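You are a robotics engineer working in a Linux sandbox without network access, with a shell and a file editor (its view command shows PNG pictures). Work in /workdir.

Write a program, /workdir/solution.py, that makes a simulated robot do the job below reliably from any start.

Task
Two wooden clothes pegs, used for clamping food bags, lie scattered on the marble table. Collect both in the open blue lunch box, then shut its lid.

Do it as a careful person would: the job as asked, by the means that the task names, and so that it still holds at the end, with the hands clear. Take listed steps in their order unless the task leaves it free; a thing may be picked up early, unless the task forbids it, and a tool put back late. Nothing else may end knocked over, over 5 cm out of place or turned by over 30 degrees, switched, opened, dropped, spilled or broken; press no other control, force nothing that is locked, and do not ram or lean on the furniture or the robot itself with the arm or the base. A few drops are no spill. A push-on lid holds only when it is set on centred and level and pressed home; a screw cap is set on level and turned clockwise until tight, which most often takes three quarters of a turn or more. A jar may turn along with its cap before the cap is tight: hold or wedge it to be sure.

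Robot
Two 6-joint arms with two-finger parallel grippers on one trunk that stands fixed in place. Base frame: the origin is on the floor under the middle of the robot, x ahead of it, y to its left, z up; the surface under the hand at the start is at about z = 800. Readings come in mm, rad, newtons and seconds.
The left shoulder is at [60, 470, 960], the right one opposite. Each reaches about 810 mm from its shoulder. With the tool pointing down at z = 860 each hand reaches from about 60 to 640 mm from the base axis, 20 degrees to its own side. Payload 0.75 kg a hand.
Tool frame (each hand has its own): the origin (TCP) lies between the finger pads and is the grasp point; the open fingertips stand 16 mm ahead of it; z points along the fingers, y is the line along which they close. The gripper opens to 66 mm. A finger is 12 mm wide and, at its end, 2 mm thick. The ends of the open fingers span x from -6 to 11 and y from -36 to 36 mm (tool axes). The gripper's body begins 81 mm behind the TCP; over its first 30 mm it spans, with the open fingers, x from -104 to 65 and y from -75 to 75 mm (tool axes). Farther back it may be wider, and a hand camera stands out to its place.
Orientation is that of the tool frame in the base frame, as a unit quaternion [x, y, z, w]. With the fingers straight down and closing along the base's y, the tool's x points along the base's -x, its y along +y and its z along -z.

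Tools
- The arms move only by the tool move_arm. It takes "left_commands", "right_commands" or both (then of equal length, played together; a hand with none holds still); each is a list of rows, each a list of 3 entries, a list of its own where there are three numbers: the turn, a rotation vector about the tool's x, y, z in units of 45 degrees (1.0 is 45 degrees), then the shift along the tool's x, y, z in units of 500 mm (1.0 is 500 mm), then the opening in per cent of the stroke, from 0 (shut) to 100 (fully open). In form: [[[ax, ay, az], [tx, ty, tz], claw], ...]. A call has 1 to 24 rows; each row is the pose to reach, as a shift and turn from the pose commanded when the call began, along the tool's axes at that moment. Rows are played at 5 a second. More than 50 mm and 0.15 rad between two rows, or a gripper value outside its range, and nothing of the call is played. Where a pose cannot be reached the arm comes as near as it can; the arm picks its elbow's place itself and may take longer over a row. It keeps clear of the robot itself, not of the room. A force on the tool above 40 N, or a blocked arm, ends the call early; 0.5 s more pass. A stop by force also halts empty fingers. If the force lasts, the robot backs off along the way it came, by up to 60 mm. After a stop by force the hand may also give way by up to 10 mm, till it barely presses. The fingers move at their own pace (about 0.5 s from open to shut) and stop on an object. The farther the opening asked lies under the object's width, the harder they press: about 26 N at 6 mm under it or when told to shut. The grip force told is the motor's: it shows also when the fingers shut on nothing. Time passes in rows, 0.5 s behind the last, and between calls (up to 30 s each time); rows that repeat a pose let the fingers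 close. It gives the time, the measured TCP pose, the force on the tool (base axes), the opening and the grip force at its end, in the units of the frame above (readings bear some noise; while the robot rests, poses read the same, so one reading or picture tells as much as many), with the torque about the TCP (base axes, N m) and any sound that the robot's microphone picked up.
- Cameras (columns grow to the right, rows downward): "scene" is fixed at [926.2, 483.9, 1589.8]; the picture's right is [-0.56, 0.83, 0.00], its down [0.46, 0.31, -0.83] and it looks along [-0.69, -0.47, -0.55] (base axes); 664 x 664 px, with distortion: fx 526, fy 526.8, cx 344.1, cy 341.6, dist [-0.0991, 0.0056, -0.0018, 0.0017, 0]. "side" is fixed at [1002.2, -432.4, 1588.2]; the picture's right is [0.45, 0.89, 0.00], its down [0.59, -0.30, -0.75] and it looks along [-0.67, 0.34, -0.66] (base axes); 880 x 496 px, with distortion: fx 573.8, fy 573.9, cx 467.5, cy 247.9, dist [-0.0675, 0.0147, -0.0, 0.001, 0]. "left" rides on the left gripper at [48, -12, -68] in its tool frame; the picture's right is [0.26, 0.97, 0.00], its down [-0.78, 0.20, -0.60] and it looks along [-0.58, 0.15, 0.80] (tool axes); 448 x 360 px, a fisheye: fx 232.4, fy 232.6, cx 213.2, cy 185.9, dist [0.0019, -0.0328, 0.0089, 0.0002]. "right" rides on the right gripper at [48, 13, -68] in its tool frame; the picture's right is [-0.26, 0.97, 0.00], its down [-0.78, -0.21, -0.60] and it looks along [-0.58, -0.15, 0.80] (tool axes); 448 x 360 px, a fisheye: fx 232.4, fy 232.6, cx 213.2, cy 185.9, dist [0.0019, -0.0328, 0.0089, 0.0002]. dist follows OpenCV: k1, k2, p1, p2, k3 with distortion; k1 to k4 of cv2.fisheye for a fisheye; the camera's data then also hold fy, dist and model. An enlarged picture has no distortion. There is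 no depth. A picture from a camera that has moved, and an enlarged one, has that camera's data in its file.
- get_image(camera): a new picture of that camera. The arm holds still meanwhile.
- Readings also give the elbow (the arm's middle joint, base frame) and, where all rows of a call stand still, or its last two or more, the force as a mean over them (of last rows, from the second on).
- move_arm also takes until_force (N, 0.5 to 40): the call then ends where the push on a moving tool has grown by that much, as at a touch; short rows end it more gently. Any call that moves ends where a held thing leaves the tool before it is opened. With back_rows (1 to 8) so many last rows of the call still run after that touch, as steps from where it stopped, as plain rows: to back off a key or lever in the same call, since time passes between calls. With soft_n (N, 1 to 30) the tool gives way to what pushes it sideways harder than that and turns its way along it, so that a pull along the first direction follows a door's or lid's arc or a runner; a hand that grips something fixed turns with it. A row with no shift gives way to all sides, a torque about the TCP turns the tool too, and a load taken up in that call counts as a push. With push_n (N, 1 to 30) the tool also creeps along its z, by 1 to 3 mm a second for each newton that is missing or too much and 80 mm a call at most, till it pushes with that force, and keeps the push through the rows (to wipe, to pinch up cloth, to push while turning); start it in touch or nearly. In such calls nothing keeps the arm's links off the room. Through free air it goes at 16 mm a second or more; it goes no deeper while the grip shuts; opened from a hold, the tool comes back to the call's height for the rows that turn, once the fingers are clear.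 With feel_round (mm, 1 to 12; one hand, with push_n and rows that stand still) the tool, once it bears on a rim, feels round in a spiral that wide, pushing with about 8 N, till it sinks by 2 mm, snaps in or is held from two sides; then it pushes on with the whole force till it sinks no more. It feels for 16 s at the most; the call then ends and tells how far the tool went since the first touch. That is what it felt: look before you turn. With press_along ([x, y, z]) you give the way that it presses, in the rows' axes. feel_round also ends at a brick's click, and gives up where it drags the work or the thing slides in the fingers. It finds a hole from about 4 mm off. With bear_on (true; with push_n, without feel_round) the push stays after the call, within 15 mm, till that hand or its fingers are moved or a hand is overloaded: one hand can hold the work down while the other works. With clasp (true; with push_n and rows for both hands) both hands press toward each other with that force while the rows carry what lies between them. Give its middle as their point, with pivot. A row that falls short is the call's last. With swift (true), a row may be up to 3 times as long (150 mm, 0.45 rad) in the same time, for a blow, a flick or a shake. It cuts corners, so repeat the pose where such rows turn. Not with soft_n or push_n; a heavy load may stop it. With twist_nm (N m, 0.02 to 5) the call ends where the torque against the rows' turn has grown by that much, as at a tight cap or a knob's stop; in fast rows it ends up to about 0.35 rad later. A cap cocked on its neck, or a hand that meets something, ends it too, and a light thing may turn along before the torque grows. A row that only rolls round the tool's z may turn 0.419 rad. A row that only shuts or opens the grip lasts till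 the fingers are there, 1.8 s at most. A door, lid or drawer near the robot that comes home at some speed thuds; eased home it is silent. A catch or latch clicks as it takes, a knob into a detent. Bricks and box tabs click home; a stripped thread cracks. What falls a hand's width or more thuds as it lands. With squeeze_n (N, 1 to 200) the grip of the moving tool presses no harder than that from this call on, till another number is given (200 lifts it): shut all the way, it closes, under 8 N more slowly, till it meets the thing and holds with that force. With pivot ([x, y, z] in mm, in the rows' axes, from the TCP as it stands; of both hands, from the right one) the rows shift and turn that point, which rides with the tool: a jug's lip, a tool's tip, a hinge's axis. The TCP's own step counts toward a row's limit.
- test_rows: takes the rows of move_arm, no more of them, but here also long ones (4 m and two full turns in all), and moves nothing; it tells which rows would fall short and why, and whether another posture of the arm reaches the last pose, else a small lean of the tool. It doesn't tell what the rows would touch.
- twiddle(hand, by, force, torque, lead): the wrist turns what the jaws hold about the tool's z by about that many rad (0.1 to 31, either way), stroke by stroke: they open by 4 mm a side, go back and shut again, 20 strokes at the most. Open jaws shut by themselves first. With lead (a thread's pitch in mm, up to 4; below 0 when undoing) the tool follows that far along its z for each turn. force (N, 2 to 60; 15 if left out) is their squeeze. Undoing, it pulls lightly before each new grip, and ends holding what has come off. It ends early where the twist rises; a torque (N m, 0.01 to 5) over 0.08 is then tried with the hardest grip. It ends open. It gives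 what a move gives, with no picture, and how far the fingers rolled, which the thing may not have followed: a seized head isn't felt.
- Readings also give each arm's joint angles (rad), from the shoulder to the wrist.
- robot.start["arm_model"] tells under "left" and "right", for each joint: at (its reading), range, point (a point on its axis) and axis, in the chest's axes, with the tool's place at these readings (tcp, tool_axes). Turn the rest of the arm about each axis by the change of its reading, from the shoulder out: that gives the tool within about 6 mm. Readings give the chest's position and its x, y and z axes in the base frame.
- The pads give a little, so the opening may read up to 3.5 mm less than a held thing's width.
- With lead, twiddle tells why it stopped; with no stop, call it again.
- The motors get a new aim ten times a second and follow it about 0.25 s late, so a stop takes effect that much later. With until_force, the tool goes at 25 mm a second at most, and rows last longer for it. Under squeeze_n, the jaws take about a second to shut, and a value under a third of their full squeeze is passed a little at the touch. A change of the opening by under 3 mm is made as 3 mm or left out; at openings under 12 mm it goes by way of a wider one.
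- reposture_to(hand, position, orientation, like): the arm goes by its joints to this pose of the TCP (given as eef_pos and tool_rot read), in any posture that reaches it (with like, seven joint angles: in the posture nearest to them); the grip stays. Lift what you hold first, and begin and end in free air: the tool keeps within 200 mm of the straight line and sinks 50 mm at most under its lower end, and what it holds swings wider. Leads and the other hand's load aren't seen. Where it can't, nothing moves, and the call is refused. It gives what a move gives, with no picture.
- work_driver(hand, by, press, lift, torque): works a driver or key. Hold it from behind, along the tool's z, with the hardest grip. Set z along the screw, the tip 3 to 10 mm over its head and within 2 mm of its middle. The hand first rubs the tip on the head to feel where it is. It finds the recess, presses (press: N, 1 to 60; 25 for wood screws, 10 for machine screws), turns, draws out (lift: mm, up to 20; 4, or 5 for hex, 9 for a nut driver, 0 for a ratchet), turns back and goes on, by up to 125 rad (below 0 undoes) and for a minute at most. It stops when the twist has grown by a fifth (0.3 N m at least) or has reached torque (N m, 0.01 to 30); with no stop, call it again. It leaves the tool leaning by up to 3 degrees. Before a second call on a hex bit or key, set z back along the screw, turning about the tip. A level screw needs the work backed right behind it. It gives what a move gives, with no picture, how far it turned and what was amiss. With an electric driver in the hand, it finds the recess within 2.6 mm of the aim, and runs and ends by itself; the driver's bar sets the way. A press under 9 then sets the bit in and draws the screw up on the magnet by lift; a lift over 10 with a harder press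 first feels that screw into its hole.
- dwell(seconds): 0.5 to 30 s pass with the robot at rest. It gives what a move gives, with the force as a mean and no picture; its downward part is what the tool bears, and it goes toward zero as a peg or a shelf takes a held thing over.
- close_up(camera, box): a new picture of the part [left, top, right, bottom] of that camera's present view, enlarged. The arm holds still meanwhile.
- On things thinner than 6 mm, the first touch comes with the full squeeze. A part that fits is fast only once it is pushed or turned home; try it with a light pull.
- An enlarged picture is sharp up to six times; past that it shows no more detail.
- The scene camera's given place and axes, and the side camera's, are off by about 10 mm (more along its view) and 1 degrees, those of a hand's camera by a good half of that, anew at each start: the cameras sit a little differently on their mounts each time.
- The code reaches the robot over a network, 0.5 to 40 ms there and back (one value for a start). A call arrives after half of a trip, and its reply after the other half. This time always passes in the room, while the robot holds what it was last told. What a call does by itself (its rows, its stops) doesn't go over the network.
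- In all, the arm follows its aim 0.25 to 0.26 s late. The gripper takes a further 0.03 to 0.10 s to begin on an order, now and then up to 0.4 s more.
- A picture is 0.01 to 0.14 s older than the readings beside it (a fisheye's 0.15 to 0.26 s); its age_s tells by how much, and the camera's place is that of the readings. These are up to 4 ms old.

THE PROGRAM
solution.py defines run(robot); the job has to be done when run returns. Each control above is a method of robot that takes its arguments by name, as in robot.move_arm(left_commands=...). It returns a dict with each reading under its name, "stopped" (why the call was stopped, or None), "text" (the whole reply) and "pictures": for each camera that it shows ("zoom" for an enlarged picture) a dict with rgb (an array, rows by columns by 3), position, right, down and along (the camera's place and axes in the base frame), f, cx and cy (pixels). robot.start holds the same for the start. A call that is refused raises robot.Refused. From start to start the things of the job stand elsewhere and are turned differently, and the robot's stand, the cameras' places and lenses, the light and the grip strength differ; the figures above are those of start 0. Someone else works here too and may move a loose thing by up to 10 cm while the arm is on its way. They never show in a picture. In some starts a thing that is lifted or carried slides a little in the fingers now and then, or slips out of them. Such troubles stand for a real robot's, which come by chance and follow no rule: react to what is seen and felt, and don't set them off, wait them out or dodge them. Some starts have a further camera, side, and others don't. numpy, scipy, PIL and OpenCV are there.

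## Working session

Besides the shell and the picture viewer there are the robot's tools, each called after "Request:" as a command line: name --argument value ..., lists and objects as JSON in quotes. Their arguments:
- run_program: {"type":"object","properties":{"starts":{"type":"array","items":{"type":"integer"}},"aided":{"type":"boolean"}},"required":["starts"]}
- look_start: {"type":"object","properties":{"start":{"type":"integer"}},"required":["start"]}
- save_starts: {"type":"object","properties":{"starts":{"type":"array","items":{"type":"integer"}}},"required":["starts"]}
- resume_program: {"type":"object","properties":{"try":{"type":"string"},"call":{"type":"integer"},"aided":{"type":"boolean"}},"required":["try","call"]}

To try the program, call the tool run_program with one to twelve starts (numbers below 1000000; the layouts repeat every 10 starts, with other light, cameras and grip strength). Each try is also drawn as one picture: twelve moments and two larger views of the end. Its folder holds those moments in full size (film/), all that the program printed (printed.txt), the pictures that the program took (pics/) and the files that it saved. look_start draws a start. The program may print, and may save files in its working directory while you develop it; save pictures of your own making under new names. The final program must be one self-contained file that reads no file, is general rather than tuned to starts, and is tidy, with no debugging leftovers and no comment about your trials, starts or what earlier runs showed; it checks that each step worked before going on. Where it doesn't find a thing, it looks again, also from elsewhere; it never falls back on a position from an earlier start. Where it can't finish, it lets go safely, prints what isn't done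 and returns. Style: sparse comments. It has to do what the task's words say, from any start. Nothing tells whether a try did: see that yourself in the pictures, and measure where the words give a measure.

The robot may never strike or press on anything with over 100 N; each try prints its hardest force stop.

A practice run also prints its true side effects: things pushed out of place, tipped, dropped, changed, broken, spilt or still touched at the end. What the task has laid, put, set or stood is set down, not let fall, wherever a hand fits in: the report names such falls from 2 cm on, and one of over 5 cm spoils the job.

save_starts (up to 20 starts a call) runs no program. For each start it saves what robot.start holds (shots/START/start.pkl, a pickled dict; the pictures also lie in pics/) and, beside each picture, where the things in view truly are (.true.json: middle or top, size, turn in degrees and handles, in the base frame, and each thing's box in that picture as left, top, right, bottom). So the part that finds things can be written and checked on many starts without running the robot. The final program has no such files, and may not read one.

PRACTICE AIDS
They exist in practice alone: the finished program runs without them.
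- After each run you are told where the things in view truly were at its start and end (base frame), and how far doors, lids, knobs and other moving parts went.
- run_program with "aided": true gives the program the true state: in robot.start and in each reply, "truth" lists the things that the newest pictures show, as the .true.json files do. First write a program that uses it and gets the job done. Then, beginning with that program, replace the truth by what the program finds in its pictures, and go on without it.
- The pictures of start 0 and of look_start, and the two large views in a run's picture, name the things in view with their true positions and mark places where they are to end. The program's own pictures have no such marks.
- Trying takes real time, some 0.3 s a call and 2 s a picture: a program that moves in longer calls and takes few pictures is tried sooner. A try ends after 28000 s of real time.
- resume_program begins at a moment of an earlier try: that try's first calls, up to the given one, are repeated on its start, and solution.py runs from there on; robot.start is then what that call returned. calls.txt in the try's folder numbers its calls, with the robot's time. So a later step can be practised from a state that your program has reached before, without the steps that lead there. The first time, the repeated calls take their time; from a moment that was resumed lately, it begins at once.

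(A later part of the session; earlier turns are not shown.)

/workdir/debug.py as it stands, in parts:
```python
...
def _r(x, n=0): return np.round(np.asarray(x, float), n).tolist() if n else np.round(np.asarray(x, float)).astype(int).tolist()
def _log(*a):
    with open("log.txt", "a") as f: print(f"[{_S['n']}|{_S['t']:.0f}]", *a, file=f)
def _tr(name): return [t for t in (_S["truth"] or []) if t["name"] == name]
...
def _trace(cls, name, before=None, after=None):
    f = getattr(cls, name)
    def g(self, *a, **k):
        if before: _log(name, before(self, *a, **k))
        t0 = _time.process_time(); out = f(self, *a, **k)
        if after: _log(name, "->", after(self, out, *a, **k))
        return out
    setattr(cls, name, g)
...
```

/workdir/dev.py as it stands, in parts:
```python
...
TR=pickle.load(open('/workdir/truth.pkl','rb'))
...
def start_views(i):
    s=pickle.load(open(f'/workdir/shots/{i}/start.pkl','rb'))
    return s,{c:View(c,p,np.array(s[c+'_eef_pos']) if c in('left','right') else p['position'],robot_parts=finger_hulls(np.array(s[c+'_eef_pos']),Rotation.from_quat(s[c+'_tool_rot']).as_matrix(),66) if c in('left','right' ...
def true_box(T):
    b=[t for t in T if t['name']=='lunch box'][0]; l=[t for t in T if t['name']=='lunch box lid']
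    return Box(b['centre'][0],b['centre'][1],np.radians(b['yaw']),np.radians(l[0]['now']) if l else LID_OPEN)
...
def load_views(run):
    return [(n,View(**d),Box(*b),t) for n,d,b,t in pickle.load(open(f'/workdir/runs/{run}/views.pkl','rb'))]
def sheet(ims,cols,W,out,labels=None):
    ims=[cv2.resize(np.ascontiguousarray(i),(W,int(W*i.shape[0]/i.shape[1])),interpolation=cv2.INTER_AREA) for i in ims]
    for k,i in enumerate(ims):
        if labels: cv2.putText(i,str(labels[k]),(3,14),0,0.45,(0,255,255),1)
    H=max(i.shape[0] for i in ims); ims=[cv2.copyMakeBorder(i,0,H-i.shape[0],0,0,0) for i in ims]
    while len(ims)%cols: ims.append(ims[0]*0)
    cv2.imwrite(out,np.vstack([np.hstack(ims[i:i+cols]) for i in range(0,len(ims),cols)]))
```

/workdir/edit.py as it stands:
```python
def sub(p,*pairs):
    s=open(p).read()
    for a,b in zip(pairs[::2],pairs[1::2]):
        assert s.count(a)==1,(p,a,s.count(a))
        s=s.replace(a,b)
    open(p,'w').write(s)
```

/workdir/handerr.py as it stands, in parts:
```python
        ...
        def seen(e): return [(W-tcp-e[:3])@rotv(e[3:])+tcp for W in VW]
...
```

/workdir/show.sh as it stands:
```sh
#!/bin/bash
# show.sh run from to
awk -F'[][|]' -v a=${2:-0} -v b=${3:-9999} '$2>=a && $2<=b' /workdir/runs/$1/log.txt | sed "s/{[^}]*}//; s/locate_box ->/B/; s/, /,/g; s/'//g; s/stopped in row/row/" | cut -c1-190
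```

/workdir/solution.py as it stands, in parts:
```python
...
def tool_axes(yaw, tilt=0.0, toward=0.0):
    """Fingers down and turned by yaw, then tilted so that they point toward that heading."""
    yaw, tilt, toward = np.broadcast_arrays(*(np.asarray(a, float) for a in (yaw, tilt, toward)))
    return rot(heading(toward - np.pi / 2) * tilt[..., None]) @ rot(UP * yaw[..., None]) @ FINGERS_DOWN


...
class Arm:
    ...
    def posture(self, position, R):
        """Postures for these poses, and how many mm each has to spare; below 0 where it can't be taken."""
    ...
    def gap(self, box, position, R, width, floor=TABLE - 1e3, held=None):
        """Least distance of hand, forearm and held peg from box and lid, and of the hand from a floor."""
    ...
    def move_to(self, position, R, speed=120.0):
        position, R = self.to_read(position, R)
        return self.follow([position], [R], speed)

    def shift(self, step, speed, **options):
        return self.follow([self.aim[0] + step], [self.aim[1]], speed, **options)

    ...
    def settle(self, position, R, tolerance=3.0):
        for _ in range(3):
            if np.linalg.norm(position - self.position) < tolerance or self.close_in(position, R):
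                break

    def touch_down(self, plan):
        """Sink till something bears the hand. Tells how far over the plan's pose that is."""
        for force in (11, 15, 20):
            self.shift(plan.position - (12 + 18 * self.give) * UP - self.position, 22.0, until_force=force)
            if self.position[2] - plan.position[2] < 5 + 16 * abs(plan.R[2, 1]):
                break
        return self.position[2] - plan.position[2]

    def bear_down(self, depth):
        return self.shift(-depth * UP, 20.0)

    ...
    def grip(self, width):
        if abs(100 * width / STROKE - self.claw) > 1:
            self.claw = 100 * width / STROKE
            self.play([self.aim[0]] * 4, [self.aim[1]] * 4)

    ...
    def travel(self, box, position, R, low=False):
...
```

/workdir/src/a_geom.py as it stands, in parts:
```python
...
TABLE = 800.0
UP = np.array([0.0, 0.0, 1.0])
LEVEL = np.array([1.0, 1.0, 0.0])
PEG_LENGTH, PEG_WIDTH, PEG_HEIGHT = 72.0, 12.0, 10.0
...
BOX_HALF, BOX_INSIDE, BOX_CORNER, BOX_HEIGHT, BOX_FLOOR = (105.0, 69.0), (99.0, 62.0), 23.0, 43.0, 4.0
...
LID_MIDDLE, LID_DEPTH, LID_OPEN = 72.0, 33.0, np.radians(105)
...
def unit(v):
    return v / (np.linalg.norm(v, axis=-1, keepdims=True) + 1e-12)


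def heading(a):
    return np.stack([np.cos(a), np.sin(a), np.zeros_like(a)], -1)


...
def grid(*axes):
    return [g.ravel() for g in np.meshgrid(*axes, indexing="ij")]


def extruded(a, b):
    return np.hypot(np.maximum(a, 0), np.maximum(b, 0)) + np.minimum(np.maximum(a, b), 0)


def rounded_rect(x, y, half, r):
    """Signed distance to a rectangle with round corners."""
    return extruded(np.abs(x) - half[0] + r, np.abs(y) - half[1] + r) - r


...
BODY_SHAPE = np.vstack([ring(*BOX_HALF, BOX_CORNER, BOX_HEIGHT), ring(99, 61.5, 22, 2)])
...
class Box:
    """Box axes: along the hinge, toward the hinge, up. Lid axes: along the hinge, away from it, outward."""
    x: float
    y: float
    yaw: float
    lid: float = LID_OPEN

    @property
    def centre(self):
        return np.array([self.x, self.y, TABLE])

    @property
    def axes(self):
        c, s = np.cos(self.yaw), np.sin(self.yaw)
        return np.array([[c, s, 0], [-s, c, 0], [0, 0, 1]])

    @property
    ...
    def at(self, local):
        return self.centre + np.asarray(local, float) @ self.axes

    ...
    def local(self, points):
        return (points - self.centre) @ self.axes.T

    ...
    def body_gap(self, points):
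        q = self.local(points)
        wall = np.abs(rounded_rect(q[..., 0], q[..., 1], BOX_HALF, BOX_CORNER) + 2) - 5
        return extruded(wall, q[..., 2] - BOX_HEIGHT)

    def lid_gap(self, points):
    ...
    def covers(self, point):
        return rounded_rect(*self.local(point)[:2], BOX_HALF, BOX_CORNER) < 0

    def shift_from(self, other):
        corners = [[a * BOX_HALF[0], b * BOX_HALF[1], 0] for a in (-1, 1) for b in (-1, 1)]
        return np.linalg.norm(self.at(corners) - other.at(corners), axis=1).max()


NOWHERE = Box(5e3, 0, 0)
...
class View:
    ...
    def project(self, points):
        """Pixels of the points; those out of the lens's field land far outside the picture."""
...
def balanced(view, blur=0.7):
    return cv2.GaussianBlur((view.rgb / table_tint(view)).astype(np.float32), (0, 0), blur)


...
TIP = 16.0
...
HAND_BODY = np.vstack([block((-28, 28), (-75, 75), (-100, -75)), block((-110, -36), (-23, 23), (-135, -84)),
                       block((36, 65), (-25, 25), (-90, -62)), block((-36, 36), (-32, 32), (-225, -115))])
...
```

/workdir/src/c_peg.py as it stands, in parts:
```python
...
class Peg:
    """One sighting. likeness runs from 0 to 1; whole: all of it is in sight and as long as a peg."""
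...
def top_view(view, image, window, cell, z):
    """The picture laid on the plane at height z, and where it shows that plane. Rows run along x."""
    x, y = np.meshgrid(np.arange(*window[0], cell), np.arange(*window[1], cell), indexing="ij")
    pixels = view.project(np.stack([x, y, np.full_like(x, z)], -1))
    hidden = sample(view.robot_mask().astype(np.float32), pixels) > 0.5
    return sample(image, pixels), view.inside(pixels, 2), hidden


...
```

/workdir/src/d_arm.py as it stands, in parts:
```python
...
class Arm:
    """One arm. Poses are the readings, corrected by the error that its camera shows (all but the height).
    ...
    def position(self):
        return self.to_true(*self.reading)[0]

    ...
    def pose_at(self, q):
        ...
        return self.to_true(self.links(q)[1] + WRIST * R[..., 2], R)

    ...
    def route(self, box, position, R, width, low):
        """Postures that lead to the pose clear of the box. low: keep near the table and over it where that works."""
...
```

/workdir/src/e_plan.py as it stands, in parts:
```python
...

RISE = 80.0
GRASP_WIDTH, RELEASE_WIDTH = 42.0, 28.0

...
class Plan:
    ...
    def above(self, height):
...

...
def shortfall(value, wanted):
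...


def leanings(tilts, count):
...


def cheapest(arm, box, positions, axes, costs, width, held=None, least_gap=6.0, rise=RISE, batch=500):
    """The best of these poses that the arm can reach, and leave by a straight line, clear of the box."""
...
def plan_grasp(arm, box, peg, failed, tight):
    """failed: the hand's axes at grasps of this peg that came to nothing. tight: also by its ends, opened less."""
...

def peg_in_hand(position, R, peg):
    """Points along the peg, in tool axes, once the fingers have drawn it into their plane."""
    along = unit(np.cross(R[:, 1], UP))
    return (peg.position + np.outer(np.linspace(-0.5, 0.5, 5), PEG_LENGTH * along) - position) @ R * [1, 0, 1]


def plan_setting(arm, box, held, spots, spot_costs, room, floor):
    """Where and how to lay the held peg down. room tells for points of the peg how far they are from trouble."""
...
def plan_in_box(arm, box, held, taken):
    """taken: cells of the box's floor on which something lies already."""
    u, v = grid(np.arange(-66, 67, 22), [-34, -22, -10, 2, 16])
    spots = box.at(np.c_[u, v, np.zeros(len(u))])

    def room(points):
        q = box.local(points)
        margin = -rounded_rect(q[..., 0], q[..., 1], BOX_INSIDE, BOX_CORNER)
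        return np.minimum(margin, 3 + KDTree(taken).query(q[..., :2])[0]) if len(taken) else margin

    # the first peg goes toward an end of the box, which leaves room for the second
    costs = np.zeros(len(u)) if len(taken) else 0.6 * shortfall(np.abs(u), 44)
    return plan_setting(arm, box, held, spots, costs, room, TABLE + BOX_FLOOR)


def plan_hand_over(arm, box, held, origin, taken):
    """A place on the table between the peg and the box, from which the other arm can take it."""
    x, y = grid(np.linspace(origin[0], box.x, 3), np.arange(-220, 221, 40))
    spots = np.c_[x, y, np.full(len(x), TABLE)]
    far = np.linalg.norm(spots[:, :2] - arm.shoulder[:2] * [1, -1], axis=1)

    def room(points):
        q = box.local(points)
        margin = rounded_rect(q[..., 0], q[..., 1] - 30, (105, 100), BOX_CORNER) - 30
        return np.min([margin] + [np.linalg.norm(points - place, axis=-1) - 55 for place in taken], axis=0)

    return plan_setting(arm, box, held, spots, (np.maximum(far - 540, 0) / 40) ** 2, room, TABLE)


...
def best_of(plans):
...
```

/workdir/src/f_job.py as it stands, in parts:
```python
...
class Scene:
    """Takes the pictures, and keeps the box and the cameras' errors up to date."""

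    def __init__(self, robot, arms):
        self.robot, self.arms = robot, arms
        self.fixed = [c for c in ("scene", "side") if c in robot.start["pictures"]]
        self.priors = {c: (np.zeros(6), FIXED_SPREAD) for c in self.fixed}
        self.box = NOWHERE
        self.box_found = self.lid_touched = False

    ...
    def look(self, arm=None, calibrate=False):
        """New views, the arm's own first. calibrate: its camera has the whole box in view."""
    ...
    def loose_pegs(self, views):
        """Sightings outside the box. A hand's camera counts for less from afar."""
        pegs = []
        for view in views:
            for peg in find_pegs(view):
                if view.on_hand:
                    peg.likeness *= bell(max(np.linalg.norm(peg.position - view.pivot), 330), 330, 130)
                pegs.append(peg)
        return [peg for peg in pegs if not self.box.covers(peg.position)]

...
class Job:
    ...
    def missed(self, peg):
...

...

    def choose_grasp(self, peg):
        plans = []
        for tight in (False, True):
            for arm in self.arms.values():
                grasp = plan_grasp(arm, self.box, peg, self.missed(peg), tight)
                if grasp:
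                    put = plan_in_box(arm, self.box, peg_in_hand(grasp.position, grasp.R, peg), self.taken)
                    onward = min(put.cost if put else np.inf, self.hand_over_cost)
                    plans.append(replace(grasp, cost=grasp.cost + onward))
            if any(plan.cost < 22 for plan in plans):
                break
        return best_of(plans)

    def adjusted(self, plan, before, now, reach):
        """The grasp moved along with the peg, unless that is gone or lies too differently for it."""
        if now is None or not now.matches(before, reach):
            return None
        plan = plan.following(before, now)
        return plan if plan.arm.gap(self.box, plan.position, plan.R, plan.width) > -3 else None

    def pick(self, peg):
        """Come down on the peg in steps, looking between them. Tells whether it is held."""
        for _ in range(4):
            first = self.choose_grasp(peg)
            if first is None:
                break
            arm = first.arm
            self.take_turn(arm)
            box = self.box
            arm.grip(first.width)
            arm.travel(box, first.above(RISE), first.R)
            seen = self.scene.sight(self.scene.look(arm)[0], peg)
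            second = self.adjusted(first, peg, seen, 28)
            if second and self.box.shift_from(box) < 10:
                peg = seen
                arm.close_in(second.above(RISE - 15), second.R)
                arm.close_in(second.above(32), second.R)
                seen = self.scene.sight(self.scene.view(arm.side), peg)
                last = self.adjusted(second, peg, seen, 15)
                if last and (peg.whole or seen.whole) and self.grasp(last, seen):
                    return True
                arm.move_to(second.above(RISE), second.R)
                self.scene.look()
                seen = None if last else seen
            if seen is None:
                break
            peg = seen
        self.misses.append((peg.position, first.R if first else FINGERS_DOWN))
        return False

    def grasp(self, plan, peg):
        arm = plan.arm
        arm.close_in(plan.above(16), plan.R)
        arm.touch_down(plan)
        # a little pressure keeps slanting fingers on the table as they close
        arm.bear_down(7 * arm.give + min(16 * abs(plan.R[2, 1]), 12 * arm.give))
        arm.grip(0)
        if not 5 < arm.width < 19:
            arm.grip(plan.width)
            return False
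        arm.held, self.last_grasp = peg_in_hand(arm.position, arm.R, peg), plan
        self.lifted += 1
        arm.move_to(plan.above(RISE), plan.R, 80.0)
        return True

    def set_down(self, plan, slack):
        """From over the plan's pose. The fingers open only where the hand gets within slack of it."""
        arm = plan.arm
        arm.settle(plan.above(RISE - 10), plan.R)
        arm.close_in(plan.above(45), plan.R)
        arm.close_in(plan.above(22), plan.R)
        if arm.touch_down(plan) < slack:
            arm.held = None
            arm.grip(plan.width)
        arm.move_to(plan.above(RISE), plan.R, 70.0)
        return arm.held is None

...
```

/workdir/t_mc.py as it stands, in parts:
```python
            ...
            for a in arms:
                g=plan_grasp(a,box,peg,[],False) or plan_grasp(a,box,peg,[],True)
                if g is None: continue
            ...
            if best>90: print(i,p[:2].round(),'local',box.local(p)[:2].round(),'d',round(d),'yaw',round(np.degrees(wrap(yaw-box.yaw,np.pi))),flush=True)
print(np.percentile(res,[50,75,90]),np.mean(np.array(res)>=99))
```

```bash
cd /workdir && export OMP_NUM_THREADS=1 OPENBLAS_NUM_THREADS=1 && ./show.sh 016_start96 44 66 | grep -E "choose|grasp|DROP" | cut -c1-150; cat > t_route.py <<'E'
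from dev import *
class Fake:
    def __init__(s,st): s.start=st
for i in range(10):
    s,V=start_views(i); box=true_box(TR[i]); arms=[Arm(Fake(s),n,[]) for n in('left','right')]; out=[]
    v=V['scene']; im=balanced(v); top,seen,_=top_view(v,im,((150,420),(-300,300)),3.,TABLE); r,g,b=np.moveaxis(top,-1,0)
    marble=(np.abs(r-b)/(r+b+25)<0.04)&(r>110); edge=150+3*np.argmax(marble.mean(1)>0.35)
    for t in [t for t in TR[i] if t['name']=='clothes peg']:
        peg=Peg(np.array(t['centre']),np.radians(t['yaw']),72,1,True); best=None
        for a in arms:
            g=plan_grasp(a,box,peg,[],False)
            if g is None: continue
            held=peg_in_hand(g.position,g.R,peg); put=plan_in_box(a,box,held,[])
            if put and (best is None or g.cost+put.cost<best[0]): best=g.cost+put.cost,a,g,put,held
        c,a,g,put,held=best; a.reading=(g.above(RISE),g.R); a.held=held
        stops=a.route(box,put.above(RISE),put.R,11,True); P,A=a.pose_at(np.vstack([np.linspace(x,y,20) for x,y in zip(stops,stops[1:])])); a.held=None
        pp=P+A@held[2]; out.append(f"x {peg.position[0]:.0f}>{pp[0,0]:.0f}>min{pp[:,0].min():.0f}>{pp[-1,0]:.0f} z{pp[:,2].max():.0f} len{np.linalg.norm(np.diff(pp,axis=0),axis=1).sum():.0f}")
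    print(i,'edge',edge,out)
E
python t_route.py
```

```text
[63|81] grasp -> (True,left,11.1,[7,0,15],[463,78,869],[[473,88,871],[272,85,805]])
[65|87] INJECTED DROP
0 edge 228 ['x 404>394>min354>354 z898 len307', 'x 435>449>min313>313 z1035 len552']
1 edge 315 ['x 456>456>min366>382 z1036 len682', 'x 465>465>min415>415 z890 len205']
2 edge 261 ['x 445>445>min414>414 z891 len327', 'x 484>492>min405>405 z1076 len450']
3 edge 240 ['x 386>386>min325>325 z896 len284', 'x 472>481>min296>325 z1033 len527']
4 edge 225 ['x 279>279>min279>386 z896 len177', 'x 456>456>min301>312 z1033 len549']
5 edge 288 ['x 561>561>min431>431 z893 len196', 'x 460>460>min431>431 z898 len172']
6 edge 225 ['x 468>476>min310>324 z1031 len514', 'x 289>289>min289>354 z907 len348']
7 edge 270 ['x 537>514>min428>428 z895 len162', 'x 358>338>min338>430 z972 len408']
8 edge 261 ['x 432>432>min410>450 z1037 len512', 'x 468>468>min405>405 z895 len227']
9 edge 276 ['x 380>380>min380>455 z898 len144', 'x 419>419>min419>459 z891 len149']
```

```bash
cd /workdir && export OMP_NUM_THREADS=1 OPENBLAS_NUM_THREADS=1 && python - <<'E'
from edit import sub
sub('src/a_geom.py','''    lid: float = LID_OPEN

''','''    lid: float = LID_OPEN
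    solid: bool = False

''','''        wall = np.abs(rounded_rect(q[..., 0], q[..., 1], BOX_HALF, BOX_CORNER) + 2) - 5
        return extruded(wall, q[..., 2] - BOX_HEIGHT)
''','''        outside = rounded_rect(q[..., 0], q[..., 1], BOX_HALF, BOX_CORNER) + 2
        return extruded((outside if self.solid else np.abs(outside)) - 5, q[..., 2] - BOX_HEIGHT)
''','''    def shift_from(self''','''    def outward(self, point):
        q, core = self.local(point) * LEVEL, np.r_[BOX_HALF, BOX_CORNER] - BOX_CORNER
        return unit(q - np.clip(q, -core, core)) @ self.axes

    def shift_from(self''')
sub('src/e_plan.py','''def peg_in_hand(''','''def plan_drag(arm, box, peg):
    """Shut fingertips on top of a peg that lies too near the box to be gripped."""
    away = box.outward(peg.position)
    tilt, toward = leanings([20, 30, 40, 50], 16)
    lean, yaw, along = grid(np.arange(len(tilt)), np.arange(12) * np.pi / 6, [0, -20, 20])
    axes = tool_axes(yaw, tilt[lean], toward[lean])
    positions = peg.position + PEG_HEIGHT / 2 * UP + along[:, None] * heading(peg.yaw) - axes @ [2, 0, TIP]
    body = (positions[:, None, 2] + axes[:, 2] @ HAND_BODY.T).min(1) - TABLE
    keep = (body > 22) & (arm.posture(positions + DRAG * away, axes)[1] > 0)
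    costs = 32 + 4 * tilt[lean] ** 2 + 3 * (along / 20) ** 2 - 3 * axes[:, :, 0] @ away + 6 * shortfall(body, 85)
    return cheapest(arm, box, positions[keep], axes[keep], costs[keep], 0.0, least_gap=-2.0)


def peg_in_hand(''','''RISE = 80.0
''','''RISE, DRAG = 80.0, 50.0
''','''    far = np.linalg.norm(spots[:, :2] - arm.shoulder[:2] * [1, -1], axis=1)
''','''    far = np.linalg.norm(spots[:, :2] - arm.shoulder[:2] * [1, -1], axis=1)
    costs = (np.maximum(far - 540, 0) / 40) ** 2 + (np.maximum(350 - x, 0) / 40) ** 2
''','''spots, (np.maximum(far - 540, 0) / 40) ** 2, room''','''spots, costs, room''')
sub('src/f_job.py','''        plans = []
        for tight in (False, True):
            for arm in self.arms.values():
                grasp = plan_grasp(arm, self.box, peg, self.missed(peg), tight)
''','''        plans, solid = [], replace(self.box, solid=True)
        for tight in (False, True):
            for arm in self.arms.values():
                grasp = plan_grasp(arm, solid, peg, self.missed(peg), tight)
''','''            if any(plan.cost < 22 for plan in plans):
                break
        return best_of(plans)
''','''            if any(plan.cost < 22 for plan in plans):
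                return best_of(plans)
        if self.box.covers(peg.position - DRAG * self.box.outward(peg.position)):
            plans += [plan_drag(arm, solid, peg) for arm in self.arms.values()]
        return best_of(plans)
''','''        return plan if plan.arm.gap(self.box, plan.position, plan.R, plan.width) > -3 else None
''','''        gap = plan.arm.gap(replace(self.box, solid=True), plan.position, plan.R, plan.width)
        return plan if gap > -4 else None
''','''                if last and (peg.whole or seen.whole) and self.grasp(last, seen):
                    return True
''','''                if last and last.width == 0:
                    self.drag(last)
                    return False
                if last and (peg.whole or seen.whole) and self.grasp(last, seen):
                    return True
''','''        if not 5 < arm.width < 19:
''','''        if not 6 < arm.width < PEG_WIDTH + 1.5:
''','''    def set_down(self''','''    def drag(self, plan):
        arm = plan.arm
        arm.settle(plan.above(16), plan.R, 2.0)
        if arm.touch_down(plan) < 10:
            arm.bear_down(6 * arm.give)
            arm.shift(DRAG * self.box.outward(plan.position), 30.0)
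        arm.move_to(arm.position + RISE * plan.out, plan.R, 70.0)

    def set_down(self''')
sub('t_mc.py',"g=plan_grasp(a,box,peg,[],False) or plan_grasp(a,box,peg,[],True)","sb=replace(box,solid=True); g=plan_grasp(a,sb,peg,[],False) or plan_grasp(a,sb,peg,[],True)\n                if g is None:\n                    dr=plan_drag(a,sb,peg)\n                    if dr: best=min(best,60)")
sub('t_mc.py',"np.mean(np.array(res)>=99))","'none',np.mean(np.array(res)>=99),'drag',np.mean(np.array(res)==60))")
E
(python t_mc.py 1 0 15 > /tmp/o0 2>&1 &); python t_mc.py 2 15 40 2>&1; sleep 8; cat /tmp/o0
cat > inj3.py <<'E'
def _inject(robot):
    # the first peg is laid on the table close against a wall of the box
    robot.start["pictures"].pop("side", None)
    state = {"n": 0}
    deliver = Job.deliver
    def d(self, arm):
        state["n"] += 1
        if state["n"] > 1: return deliver(self, arm)
        box = self.box; best = None
        for spot, along in (([-50, -92, 0], 0), ([50, -92, 0], 0), ([128, -10, 0], 1), ([-128, -10, 0], 1)):
            p = box.at(spot); ax = box.axes[along]
            def room(points): return 60 - 4 * np.abs((points - p) @ box.outward(p))
            plan = plan_setting(arm, NOWHERE, arm.held, p[None], np.zeros(1), room, TABLE)
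            tilt, toward = leanings([16, 24, 30], 16); lean, flip = grid(np.arange(len(tilt)), [0, np.pi])
            A = tool_axes(box.yaw + along * np.pi / 2 + flip, tilt[lean], toward[lean]); P = p + 8 * UP - A @ arm.held.mean(0)
            slope = np.abs((A @ unit(arm.held[-1] - arm.held[0]))[:, 2])
            plan = cheapest(arm, replace(box, solid=True), P, A, 60 * slope ** 2, 20, arm.held, least_gap=-3)
            if plan and p[0] > 300 and (best is None or plan.cost < best[0].cost): best = plan, p
        plan, p = best
        arm.travel(box, plan.above(RISE), plan.R, low=True); self.scene.look(arm)
        arm.settle(plan.above(45), plan.R); arm.settle(plan.above(14), plan.R)
        arm.shift(-16 * box.outward(p), 30.); arm.touch_down(replace(plan, position=plan.position - 14 * box.outward(p)))
        arm.held = None; arm.grip(20); arm.move_to(arm.position + RISE * plan.out, plan.R, 60.); _log("INJECTED NEAR WALL", _r(box.local(p)))
    Job.deliver = d
E
cat >> debug.py <<'E'
_trace(Job, "drag", lambda j, p: [_r(t["centre"]) for t in _tr("clothes peg")], lambda j, o, p: _r(j.box.local(p.position)))
E
./build.sh && cat inj3.py >> solution.py
```

```text
1 [432.  33.] local [-15.  87.] d 15 yaw -5
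2 [508. -83.] local [ -4. 102.] d 15 yaw -30
4 [429.  13.] local [  1. 112.] d 21 yaw 36
/workdir/t_plan.py:7: RuntimeWarning: invalid value encountered in arccos
  return f"{p.arm.side[0]} c{p.cost:.1f} tilt{np.degrees(np.arccos(-z[2])):.0f} rl{np.degrees(np.arcsin(abs(p.R[2,1]))):.0f} sp{sp:.0f} q{q[3:].round(1).tolist()}"
5 [329. 152.] local [  8. 102.] d 26 yaw 11
8 [401. 140.] local [ 60. 106.] d 30 yaw -14
9 [587. -63.] local [ 56. 121.] d 37 yaw -25
[13.86959372 23.33389399 63.9       ] none 0.1 drag 0.03333333333333333
0 [ 343. -409.] local [-50.  99.] d 11 yaw 32
1 [440.  31.] local [-7. 87.] d 15 yaw 5
1 [455.  15.] local [ 9. 72.] d 0 yaw 5
2 [484. -91.] local [12. 82.] d 6 yaw -12
2 [509. -72.] local [-15.  99.] d 14 yaw 26
2 [511. -84.] local [ -4. 106.] d 1 yaw -80
4 [348.   4.] local [73. 75.] d 0 yaw -21
5 [332. 169.] local [24. 99.] d 4 yaw -47
6 [ 515. -122.] local [ 94. 115.] d 11 yaw 87
6 [419. -15.] local [-51. 110.] d 9 yaw 63
7 [ 346. -119.] local [39. 85.] d 5 yaw -18
7 [340. -88.] local [70. 81.] d 12 yaw -2
7 [ 337. -104.] local [56. 89.] d 9 yaw 18
9 [540.  72.] local [-80.  78.] d 0 yaw 42
9 [575.  73.] local [-80. 113.] d 9 yaw 77
[20.18707939 69.75       99.        ] none 0.25 drag 0.1
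1507 solution.py
```

Request:
run_program --starts '[90,92,95,97,99]' --aided true

```text
start 90: the program ran to its end; ended at 973 s after 868 calls; force stops 0; side effects: none; picture: runs/017_start90/film.png
truly, at the start (base frame, mm): clothes peg middle [404.0, -16.0, 805.0], turned 146.0 degrees; lunch box middle [334.0, -299.0, 821.0], turned 158.0 degrees; clothes peg middle [435.0, -495.0, 805.0], turned 129.0 degrees; lunch box lid middle [291.0, -403.0, 910.0], turned to 105.0 degrees (shut 0.0, open 105.0); dial middle [570.0, 420.0, 848.0], turned to 0.0 degrees (shut 0.0, open 355.0); banana middle [550.0, 580.0, 819.0], turned -78.0 degrees; kitchen timer middle [570.0, 420.0, 817.0], turned -102.0 degrees
truly, at the end (base frame, mm): clothes peg middle [349.0, -310.0, 809.0], turned -22.0 degrees; lunch box middle [329.0, -292.0, 822.0], turned 159.0 degrees; clothes peg middle [437.0, -334.0, 805.0], turned -115.0 degrees; lunch box lid middle [289.0, -397.0, 910.0], turned to 105.0 degrees (shut 0.0, open 105.0); banana middle [550.0, 580.0, 819.0], turned -78.0 degrees; dial middle [570.0, 420.0, 848.0], turned to 0.0 degrees (shut 0.0, open 355.0); kitchen timer middle [570.0, 420.0, 817.0], turned -102.0 degrees; lolly stick middle [564.0, -435.0, 821.0], turned -87.0 degrees; lolly stick middle [584.0, -435.0, 821.0], turned -92.0 degrees; teaspoon middle [580.0, -570.0, 807.0], turned 5.0 degrees; lolly stick middle [605.0, -435.0, 821.0], turned -88.0 degrees; saucer middle [595.0, -435.0, 810.0], turned -90.0 degrees; lolly stick middle [626.0, -435.0, 821.0], turned -94.0 degrees
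truly, parts that move: lunch box lid turns from 0 (shut) to 105 (open) degrees: 105 at the start, 105 to 105 on the way, 105 at the end; dial turns from 0 (shut) to 355 (open) degrees: 0 at the start, 0 to 0 on the way, 0 at the end; linen drawer slides from 0 (shut) to 340 (open) mm: 0 at the start, 0 to 0 on the way, 0 at the end
Not done: the pegs are not both in the box and its lid is open (a peg was not found or could not be picked up).

start 92: the program ran to its end; ended at 957 s after 740 calls; force stops 0; side effects: none; picture: runs/017_start92/film.png
truly, at the start (base frame, mm): clothes peg middle [445.0, 291.0, 805.0], turned -137.0 degrees; lunch box middle [411.0, -50.0, 821.0], turned -111.0 degrees; clothes peg middle [484.0, -251.0, 805.0], turned -37.0 degrees; lunch box lid middle [516.0, -90.0, 910.0], turned to 105.0 degrees (shut 0.0, open 105.0)
truly, at the end (base frame, mm): clothes peg middle [363.0, 32.0, 805.0], turned 69.0 degrees; lunch box middle [410.0, -50.0, 821.0], turned -111.0 degrees; clothes peg middle [404.0, -71.0, 809.0], turned 69.0 degrees; lunch box lid middle [514.0, -90.0, 910.0], turned to 105.0 degrees (shut 0.0, open 105.0); dial middle [620.0, 520.0, 848.0], turned to 0.0 degrees (shut 0.0, open 355.0); kitchen timer middle [620.0, 520.0, 817.0], turned -102.0 degrees; banana middle [600.0, 680.0, 819.0], turned -78.0 degrees; teaspoon middle [630.0, -470.0, 807.0], turned 5.0 degrees; lolly stick middle [614.0, -335.0, 821.0], turned -87.0 degrees
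truly, parts that move: lunch box lid turns from 0 (shut) to 105 (open) degrees: 105 at the start, 105 to 105 on the way, 105 at the end; dial turns from 0 (shut) to 355 (open) degrees: 0 at the start, 0 to 0 on the way, 0 at the end; cutlery drawer slides from 0 (shut) to 340 (open) mm: 0 at the start, 0 to 0 on the way, 0 at the end; linen drawer slides from 0 (shut) to 340 (open) mm: 0 at the start, 0 to 0 on the way, 0 at the end
Not done: the pegs are not both in the box and its lid is open (a peg was not found or could not be picked up).

start 95: the program ran to its end; ended at 273 s after 232 calls; force stops 0; side effects: none; picture: runs/017_start95/film.png
truly, at the start (base frame, mm): clothes peg middle [561.0, 273.0, 805.0], turned -91.0 degrees; lunch box middle [432.0, 150.0, 821.0], turned 93.0 degrees; clothes peg middle [460.0, -39.0, 805.0], turned -8.0 degrees; lunch box lid middle [320.0, 144.0, 910.0], turned to 105.0 degrees (shut 0.0, open 105.0)
truly, at the end (base frame, mm): clothes peg middle [436.0, 170.0, 809.0], turned -88.0 degrees; lunch box middle [435.0, 144.0, 821.0], turned 91.0 degrees; clothes peg middle [462.0, 32.0, 805.0], turned -7.0 degrees; lunch box lid middle [323.0, 141.0, 910.0], turned to 105.0 degrees (shut 0.0, open 105.0); dial middle [620.0, 470.0, 848.0], turned to 0.0 degrees (shut 0.0, open 355.0); banana middle [600.0, 630.0, 819.0], turned -78.0 degrees; kitchen timer middle [620.0, 470.0, 817.0], turned -102.0 degrees
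truly, parts that move: lunch box lid turns from 0 (shut) to 105 (open) degrees: 105 at the start, 105 to 105 on the way, 105 at the end; linen drawer slides from 0 (shut) to 340 (open) mm: 0 at the start, 0 to 0 on the way, 0 at the end; dial turns from 0 (shut) to 355 (open) degrees: 0 at the start, 0 to 0 on the way, 0 at the end; kitchen scale tare button slides from 0 (shut) to 2 (open) mm: -0 at the start, -0 to -0 on the way, -0 at the end; cutlery drawer slides from 0 (shut) to 340 (open) mm: 0 at the start, 0 to 0 on the way, 0 at the end
Not done: the pegs are not both in the box and its lid is open (a peg was not found or could not be picked up).

start 97: the program ran to its end; ended at 191 s after 149 calls; force stops 0; side effects: none; picture: runs/017_start97/film.png
truly, at the start (base frame, mm): clothes peg middle [537.0, 56.0, 805.0], turned 132.0 degrees; lunch box middle [439.0, -128.0, 821.0], turned 109.0 degrees; clothes peg middle [358.0, -337.0, 805.0], turned -176.0 degrees; lunch box lid middle [334.0, -165.0, 910.0], turned to 105.0 degrees (shut 0.0, open 105.0); lolly stick middle [614.0, -435.0, 821.0], turned -87.0 degrees; lolly stick middle [634.0, -435.0, 821.0], turned -92.0 degrees; lolly stick middle [655.0, -435.0, 821.0], turned -88.0 degrees; saucer middle [645.0, -435.0, 810.0], turned -90.0 degrees; lolly stick middle [676.0, -435.0, 821.0], turned -94.0 degrees
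truly, at the end (base frame, mm): clothes peg middle [433.0, -100.0, 809.0], turned -160.0 degrees; lunch box middle [431.0, -111.0, 821.0], turned 112.0 degrees; clothes peg middle [454.0, -158.0, 809.0], turned -157.0 degrees; lunch box lid middle [434.0, -110.0, 867.0], turned to -0.0 degrees (shut 0.0, open 105.0); lolly stick middle [614.0, -435.0, 821.0], turned -87.0 degrees; lolly stick middle [634.0, -435.0, 821.0], turned -92.0 degrees
truly, parts that move: lunch box lid turns from 0 (shut) to 105 (open) degrees: 105 at the start, -0 to 105 on the way, -0 at the end; dial turns from 0 (shut) to 355 (open) degrees: 0 at the start, 0 to 0 on the way, 0 at the end; linen drawer slides from 0 (shut) to 340 (open) mm: 0 at the start, 0 to 0 on the way, 0 at the end
Both pegs are in the lunch box and its lid is shut.

start 99: the program ran to its end; ended at 356 s after 317 calls; force stops 0; side effects: none; picture: runs/017_start99/film.png
truly, at the start (base frame, mm): clothes peg middle [380.0, 153.0, 805.0], turned -83.0 degrees; lunch box middle [465.0, -11.0, 821.0], turned -88.0 degrees; clothes peg middle [419.0, -174.0, 805.0], turned -11.0 degrees; lunch box lid middle [577.0, -8.0, 910.0], turned to 105.0 degrees (shut 0.0, open 105.0)
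truly, at the end (base frame, mm): clothes peg middle [388.0, 35.0, 805.0], turned -88.0 degrees; lunch box middle [461.0, -12.0, 821.0], turned -88.0 degrees; clothes peg middle [469.0, -26.0, 809.0], turned 90.0 degrees; lunch box lid middle [573.0, -8.0, 910.0], turned to 105.0 degrees (shut 0.0, open 105.0); dial middle [620.0, 570.0, 848.0], turned to 0.0 degrees (shut 0.0, open 355.0); kitchen timer middle [620.0, 570.0, 817.0], turned -102.0 degrees
truly, parts that move: lunch box lid turns from 0 (shut) to 105 (open) degrees: 105 at the start, 105 to 105 on the way, 105 at the end; dial turns from 0 (shut) to 355 (open) degrees: 0 at the start, 0 to 0 on the way, 0 at the end; linen drawer slides from 0 (shut) to 340 (open) mm: 0 at the start, 0 to 0 on the way, 0 at the end
Not done: the pegs are not both in the box and its lid is open (a peg was not found or could not be picked up).
```

```bash
cd /workdir && for s in 90 92 95 97 99; do echo "== $s"; awk '/INJECTED/{d=1} d' runs/017_start$s/log.txt | grep -E "find_peg|choose|sight|drag|grasp ->" | sed 's/|[0-9]*\]/]/; s/, /,/g; s/ -> / /; s/choose_grasp/C/; s/find_peg/F/; s/sight/S/' | cut -c1-75 | head -17 | tr '\n' ';'; echo; done
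```

```text
== 90
[42] F [396,-23] 148 L70 k0.98 err[-8,-7,0] 2;[42] C right [392,-22,818] c2.2 tilt7 roll4;[47] S [414,-6] 148 L74 k0.99 err[10,10,0] 2;[51] S [410,-6] 148 L73 k0.99 err[6,10,0] 2;[56] grasp (True,'right',11.1,[4,0,14],[401,-11,867],[[398,-15,867],[439,-3;[111] F [438,-335] 66 L69 k0.73 err[-1,0,0] 3;[111] C right [446,-336,824] c41.2 tilt30 roll28;[118] S [436,-339] 65 L70 k0.74 err[-3,-4,0] 2;[118] C right [444,-337,824] c45.3 tilt30 roll30;[122] S [434,-344] 65 L71 k0.75 err[-5,-9,0] 2;[122] C right [442,-346,824] c46.2 tilt30 roll30;[126] S [426,-349] 65 L71 k0.75 err[-13,-14,0] 2;[126] C right [433,-350,824] c47.5 tilt30 roll28;[130] S [428,-340] 65 L71 k0.75 err[-11,-5,0] 2;[134] S [428,-341] 64 L69 k0.72 err[-11,-6,0] 1;[134] drag [[349,-310,809],[439,-335,805]];[139] drag [-118,4,24];
== 92
[48] F [480,-251] 143 L71 k0.99 err[-4,0,0] 0;[48] C right [483,-256,819] c3.1 tilt14 roll7;[55] S [478,-246] 143 L75 k0.97 err[-6,5,0] -0;[59] S [480,-247] 143 L73 k0.94 err[-4,4,0] -0;[64] grasp (True,'right',10.9,[5,0,14],[482,-267,870],[[361,32,805],[488,-2;[109] F [350,38] 69 L72 k1.00 err[-11,6,0] -1;[109] C right [343,40,824] c46.5 tilt30 roll26;[117] S [350,37] 69 L73 k0.69 err[-11,5,0] -1;[121] S [352,38] 69 L74 k0.74 err[-9,6,0] -1;[121] drag [[361,32,805],[404,-71,809]];[126] drag [-60,-82,24];[160] F [350,38] 69 L71 k1.00 err[-11,6,0] 0;[160] C right [342,40,824] c46.6 tilt30 roll26;[168] S [351,39] 70 L68 k0.66 err[-10,7,0] 1;[172] S [352,38] 69 L74 k0.74 err[-9,6,0] -0;[172] drag [[361,32,805],[404,-71,809]];[178] drag [-60,-82,24];
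== 95
[43] F [471,-38] 172 L71 k0.99 err[11,1,0] 0;[43] C left [468,-34,821] c12.7 tilt22 roll13;[49] S [468,-40] 171 L74 k0.99 err[8,-1,0] -1;[53] S [460,14] 167 L74 k0.74 err[8,2,0] 1;[55] C right [477,2,821] c34.7 tilt30 roll25;[67] S [459,15] 167 L76 k0.95 err[7,3,0] 1;[71] S [460,17] 166 L78 k0.82 err[8,5,0] 0;[76] grasp (False,'right',40.1,False,False,[[438,256,805],[462,33,805]]);[126] F [445,261] 2 L73 k0.71 err[7,5,0] -2;[126] C left [445,264,826] c44.4 tilt20 roll0;[131] S [445,256] 1 L74 k0.74 err[7,0,0] -3;[131] C left [447,264,824] c48.2 tilt30 roll30;[135] S [447,259] 3 L70 k0.73 err[9,3,0] -1;[139] S [446,261] 3 L63 k0.34 err[8,5,0] -1;[139] drag [[438,256,805],[462,33,805]];[146] drag [121,-12,24];[154] F [450,309] 2 L71 k1.00 err[10,4,0] -1;
== 97
[56] F [541,62] 131 L72 k1.00 err[4,6,0] -1;[56] C left [538,65,819] c12.4 tilt22 roll1;[67] S [539,64] 132 L68 k0.95 err[2,8,0] -0;[71] S [538,64] 132 L71 k1.00 err[1,8,0] 0;[76] grasp (True,'left',11.0,[-1,0,15],[514,86,870],[[510,75,871],[495,-227;[95] F [498,-223] 20 L72 k1.00 err[3,4,0] -1;[95] C right [502,-228,820] c26.8 tilt22 roll22;[102] S [493,-224] 20 L71 k1.00 err[-2,3,0] -1;[106] S [494,-223] 20 L71 k1.00 err[-1,4,0] -1;[111] grasp (True,'right',11.0,[7,0,11],[491,-225,874],[[433,-101,809],[494;
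== 99
[43] F [392,52] 92 L72 k1.00 err[4,17,0] -0;[43] C right [384,54,824] c46.8 tilt30 roll30;[54] S [388,53] 94 L70 k0.74 err[0,18,0] 2;[58] S [388,50] 94 L52 k0.15 err[0,15,0] 2;[58] drag [[388,35,805],[419,-174,805]];[65] drag [-46,-88,24];[73] F [425,-158] 169 L72 k1.00 err[6,16,0] 0;[73] C right [425,-162,820] c4.4 tilt14 roll14;[78] S [430,-162] 170 L67 k0.92 err[11,12,0] 1;[82] S [431,-163] 170 L68 k0.92 err[12,11,0] 1;[87] grasp (True,'right',11.1,[5,0,15],[424,-163,872],[[388,35,805],[412,-1;[105] F [392,50] 92 L68 k0.85 err[4,15,0] -0;[105] C None;[115] F [392,51] 91 L68 k0.80 err[4,16,0] -1;[115] C right [384,53,824] c49.5 tilt30 roll30;[121] S [393,52] 93 L70 k0.74 err[5,17,0] 1;[125] S None;
```

```bash
cd /workdir && export OMP_NUM_THREADS=1 OPENBLAS_NUM_THREADS=1 && for a in "90 134 139" "92 121 126" "92 172 178" "95 139 146" "99 58 65"; do set -- $a; ./show.sh 017_start$1 $2 $3 | grep -E "touch_down|bear" | cut -c1-90 | tr '\n' ';'; echo; done; python - <<'E'
from dev import *
ims=[];lab=[]
for run,c in (('90',134),('92',121),('95',139),('99',58),('99',125),('95',71)):
    V=load_views('017_start'+run); n,v,b,T=[x for x in V if x[0]<=c and x[1].on_hand][-1]
    ims.append(v.rgb[:,:,::-1].copy()); lab.append(f'{run} {n}')
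    for p in v.project(b.at(BODY_SHAPE)).astype(int): cv2.circle(ims[-1],tuple(p),2,(0,255,0),-1)
sheet(ims,3,400,'v/a.png',lab)
E
```

```text
[136|158] touch_down -> ([1,1,2],F,[-9,-2,-1]);[137|159] bear_down -> (4,[436,-342,826],F,[-8,-3,3]);
[123|160] touch_down -> ([2,3,3],F,[1,2,0]);[124|161] bear_down -> (9,[347,43,828],F,[-3,-4,5]);
[175|226] touch_down -> ([2,2,3],F,[-3,-8,0]);[176|227] bear_down -> (9,[347,43,828],F,[-3,-8,4]);
[143|171] touch_down -> ([-1,-1,-4],F,[-4,0,0]);[144|172] bear_down -> (5,[447,268,820],F,[-3,0,5]);
[62|74] touch_down -> ([-7,-1,-10],F,[6,15,-1]);[63|75] bear_down -> (10,[374,51,813],F,[3,16,8]);
```

View /workdir/v/a.png

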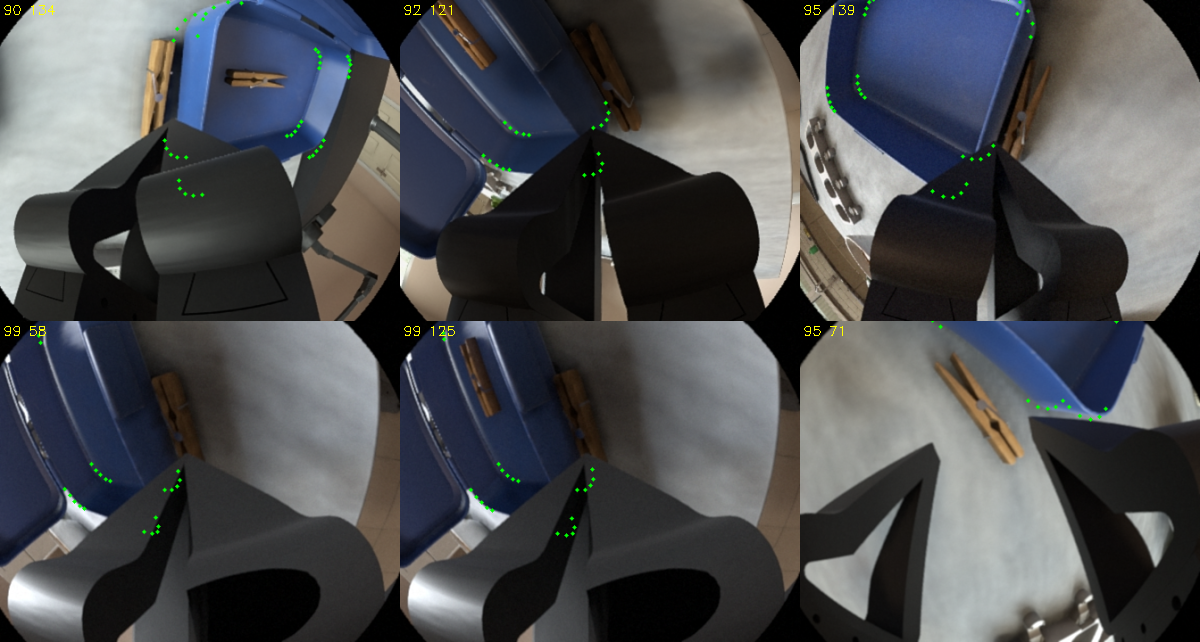

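```bash
cd /workdir && export OMP_NUM_THREADS=1 OPENBLAS_NUM_THREADS=1 && ./show.sh 017_start95 53 92 | cut -c1-150; sed -n 72,78p runs/017_start95/calls.txt | tr '\n' ';'; ls runs/017_start95 runs/017_start95/film | tr '\n' ' '
```

```text
[53|65] sight -> [460,14] 167 L74 k0.74 err[8,2,0] 1
[55|67] B [440,142,91,105] q0.99  true[431,140,91] 105.0
[55|67] choose_grasp -> right [477,2,821] c34.7 tilt30 roll25
[57|72] travel -> (left,[299,544,1110],off,[-2,0,-14],[-2,0,0])
[59|77] travel -> (right,[355,22,1072],off,[2,-4,6],[1,1,0])
[62|78] B [439,143,91,105] q0.97  true[431,140,91] 105.0 right[10,7,7][-1.0,-2.3,-0.1]
[64|84] travel -> (right,[477,-45,901],off,[-3,4,5],[1,0,1])
[67|85] B [439,145,91,105] q0.98  true[431,140,91] 105.0 right[11,0,3][-4.3,-2.3,0.3]
[67|85] sight -> [459,15] 167 L76 k0.95 err[7,3,0] 1
[71|89] sight -> [460,17] 166 L78 k0.82 err[8,5,0] 0
[73|92]    reply [row 6 (right hand): touch]
[73|92] touch_down -> ([1,-6,7],F,[15,13,0])
[74|94] bear_down -> (19,[478,-1,829],F,[-3,-6,15])
[76|97] grasp -> (False,right,40.1,False,False,[[438,256,805],[462,33,805]])
[78|99] B [439,147,91,105] q0.98  true[431,144,92] 105.0
[79|102] travel -> (right,[355,26,1072],off,[4,2,-15],[-1,2,-1])
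[82|104] B [439,145,91,105] q0.98  true[431,144,92] 105.0 right[12,6,4][-1.0,-2.2,0.2]
[82|104] count_in_box -> (0,0)
[85|105] B [439,146,91,105] q0.98  true[431,144,92] 105.0 right[12,7,4][-1.0,-2.1,0.1]
[87|110] travel -> (right,[299,-544,1110],off,[3,-1,3],[1,0,1])
[88|110] B [439,146,91,105] q0.98  true[431,144,92] 105.0
[90|115] travel -> (left,[430,73,987],off,[2,3,2],[0,0,0])
72 90.1 s move_arm;73 91.9 s move_arm;74 93.6 s move_arm;75 95.3 s move_arm;76 97.3 s move_arm;77 99.0 s move_arm;78 99.0 s get_image;runs/017_start95: calls.txt film film.png log.txt pics printed.txt solution.py views.pkl  runs/017_start95/film: 00_0s.png 01_19s.png 02_61s.png 03_78s.png 04_104s.png 05_134s.png 06_162s.png 07_219s.png 08_226s.png 09_240s.png 10_262s.png 11_273s.png 
```

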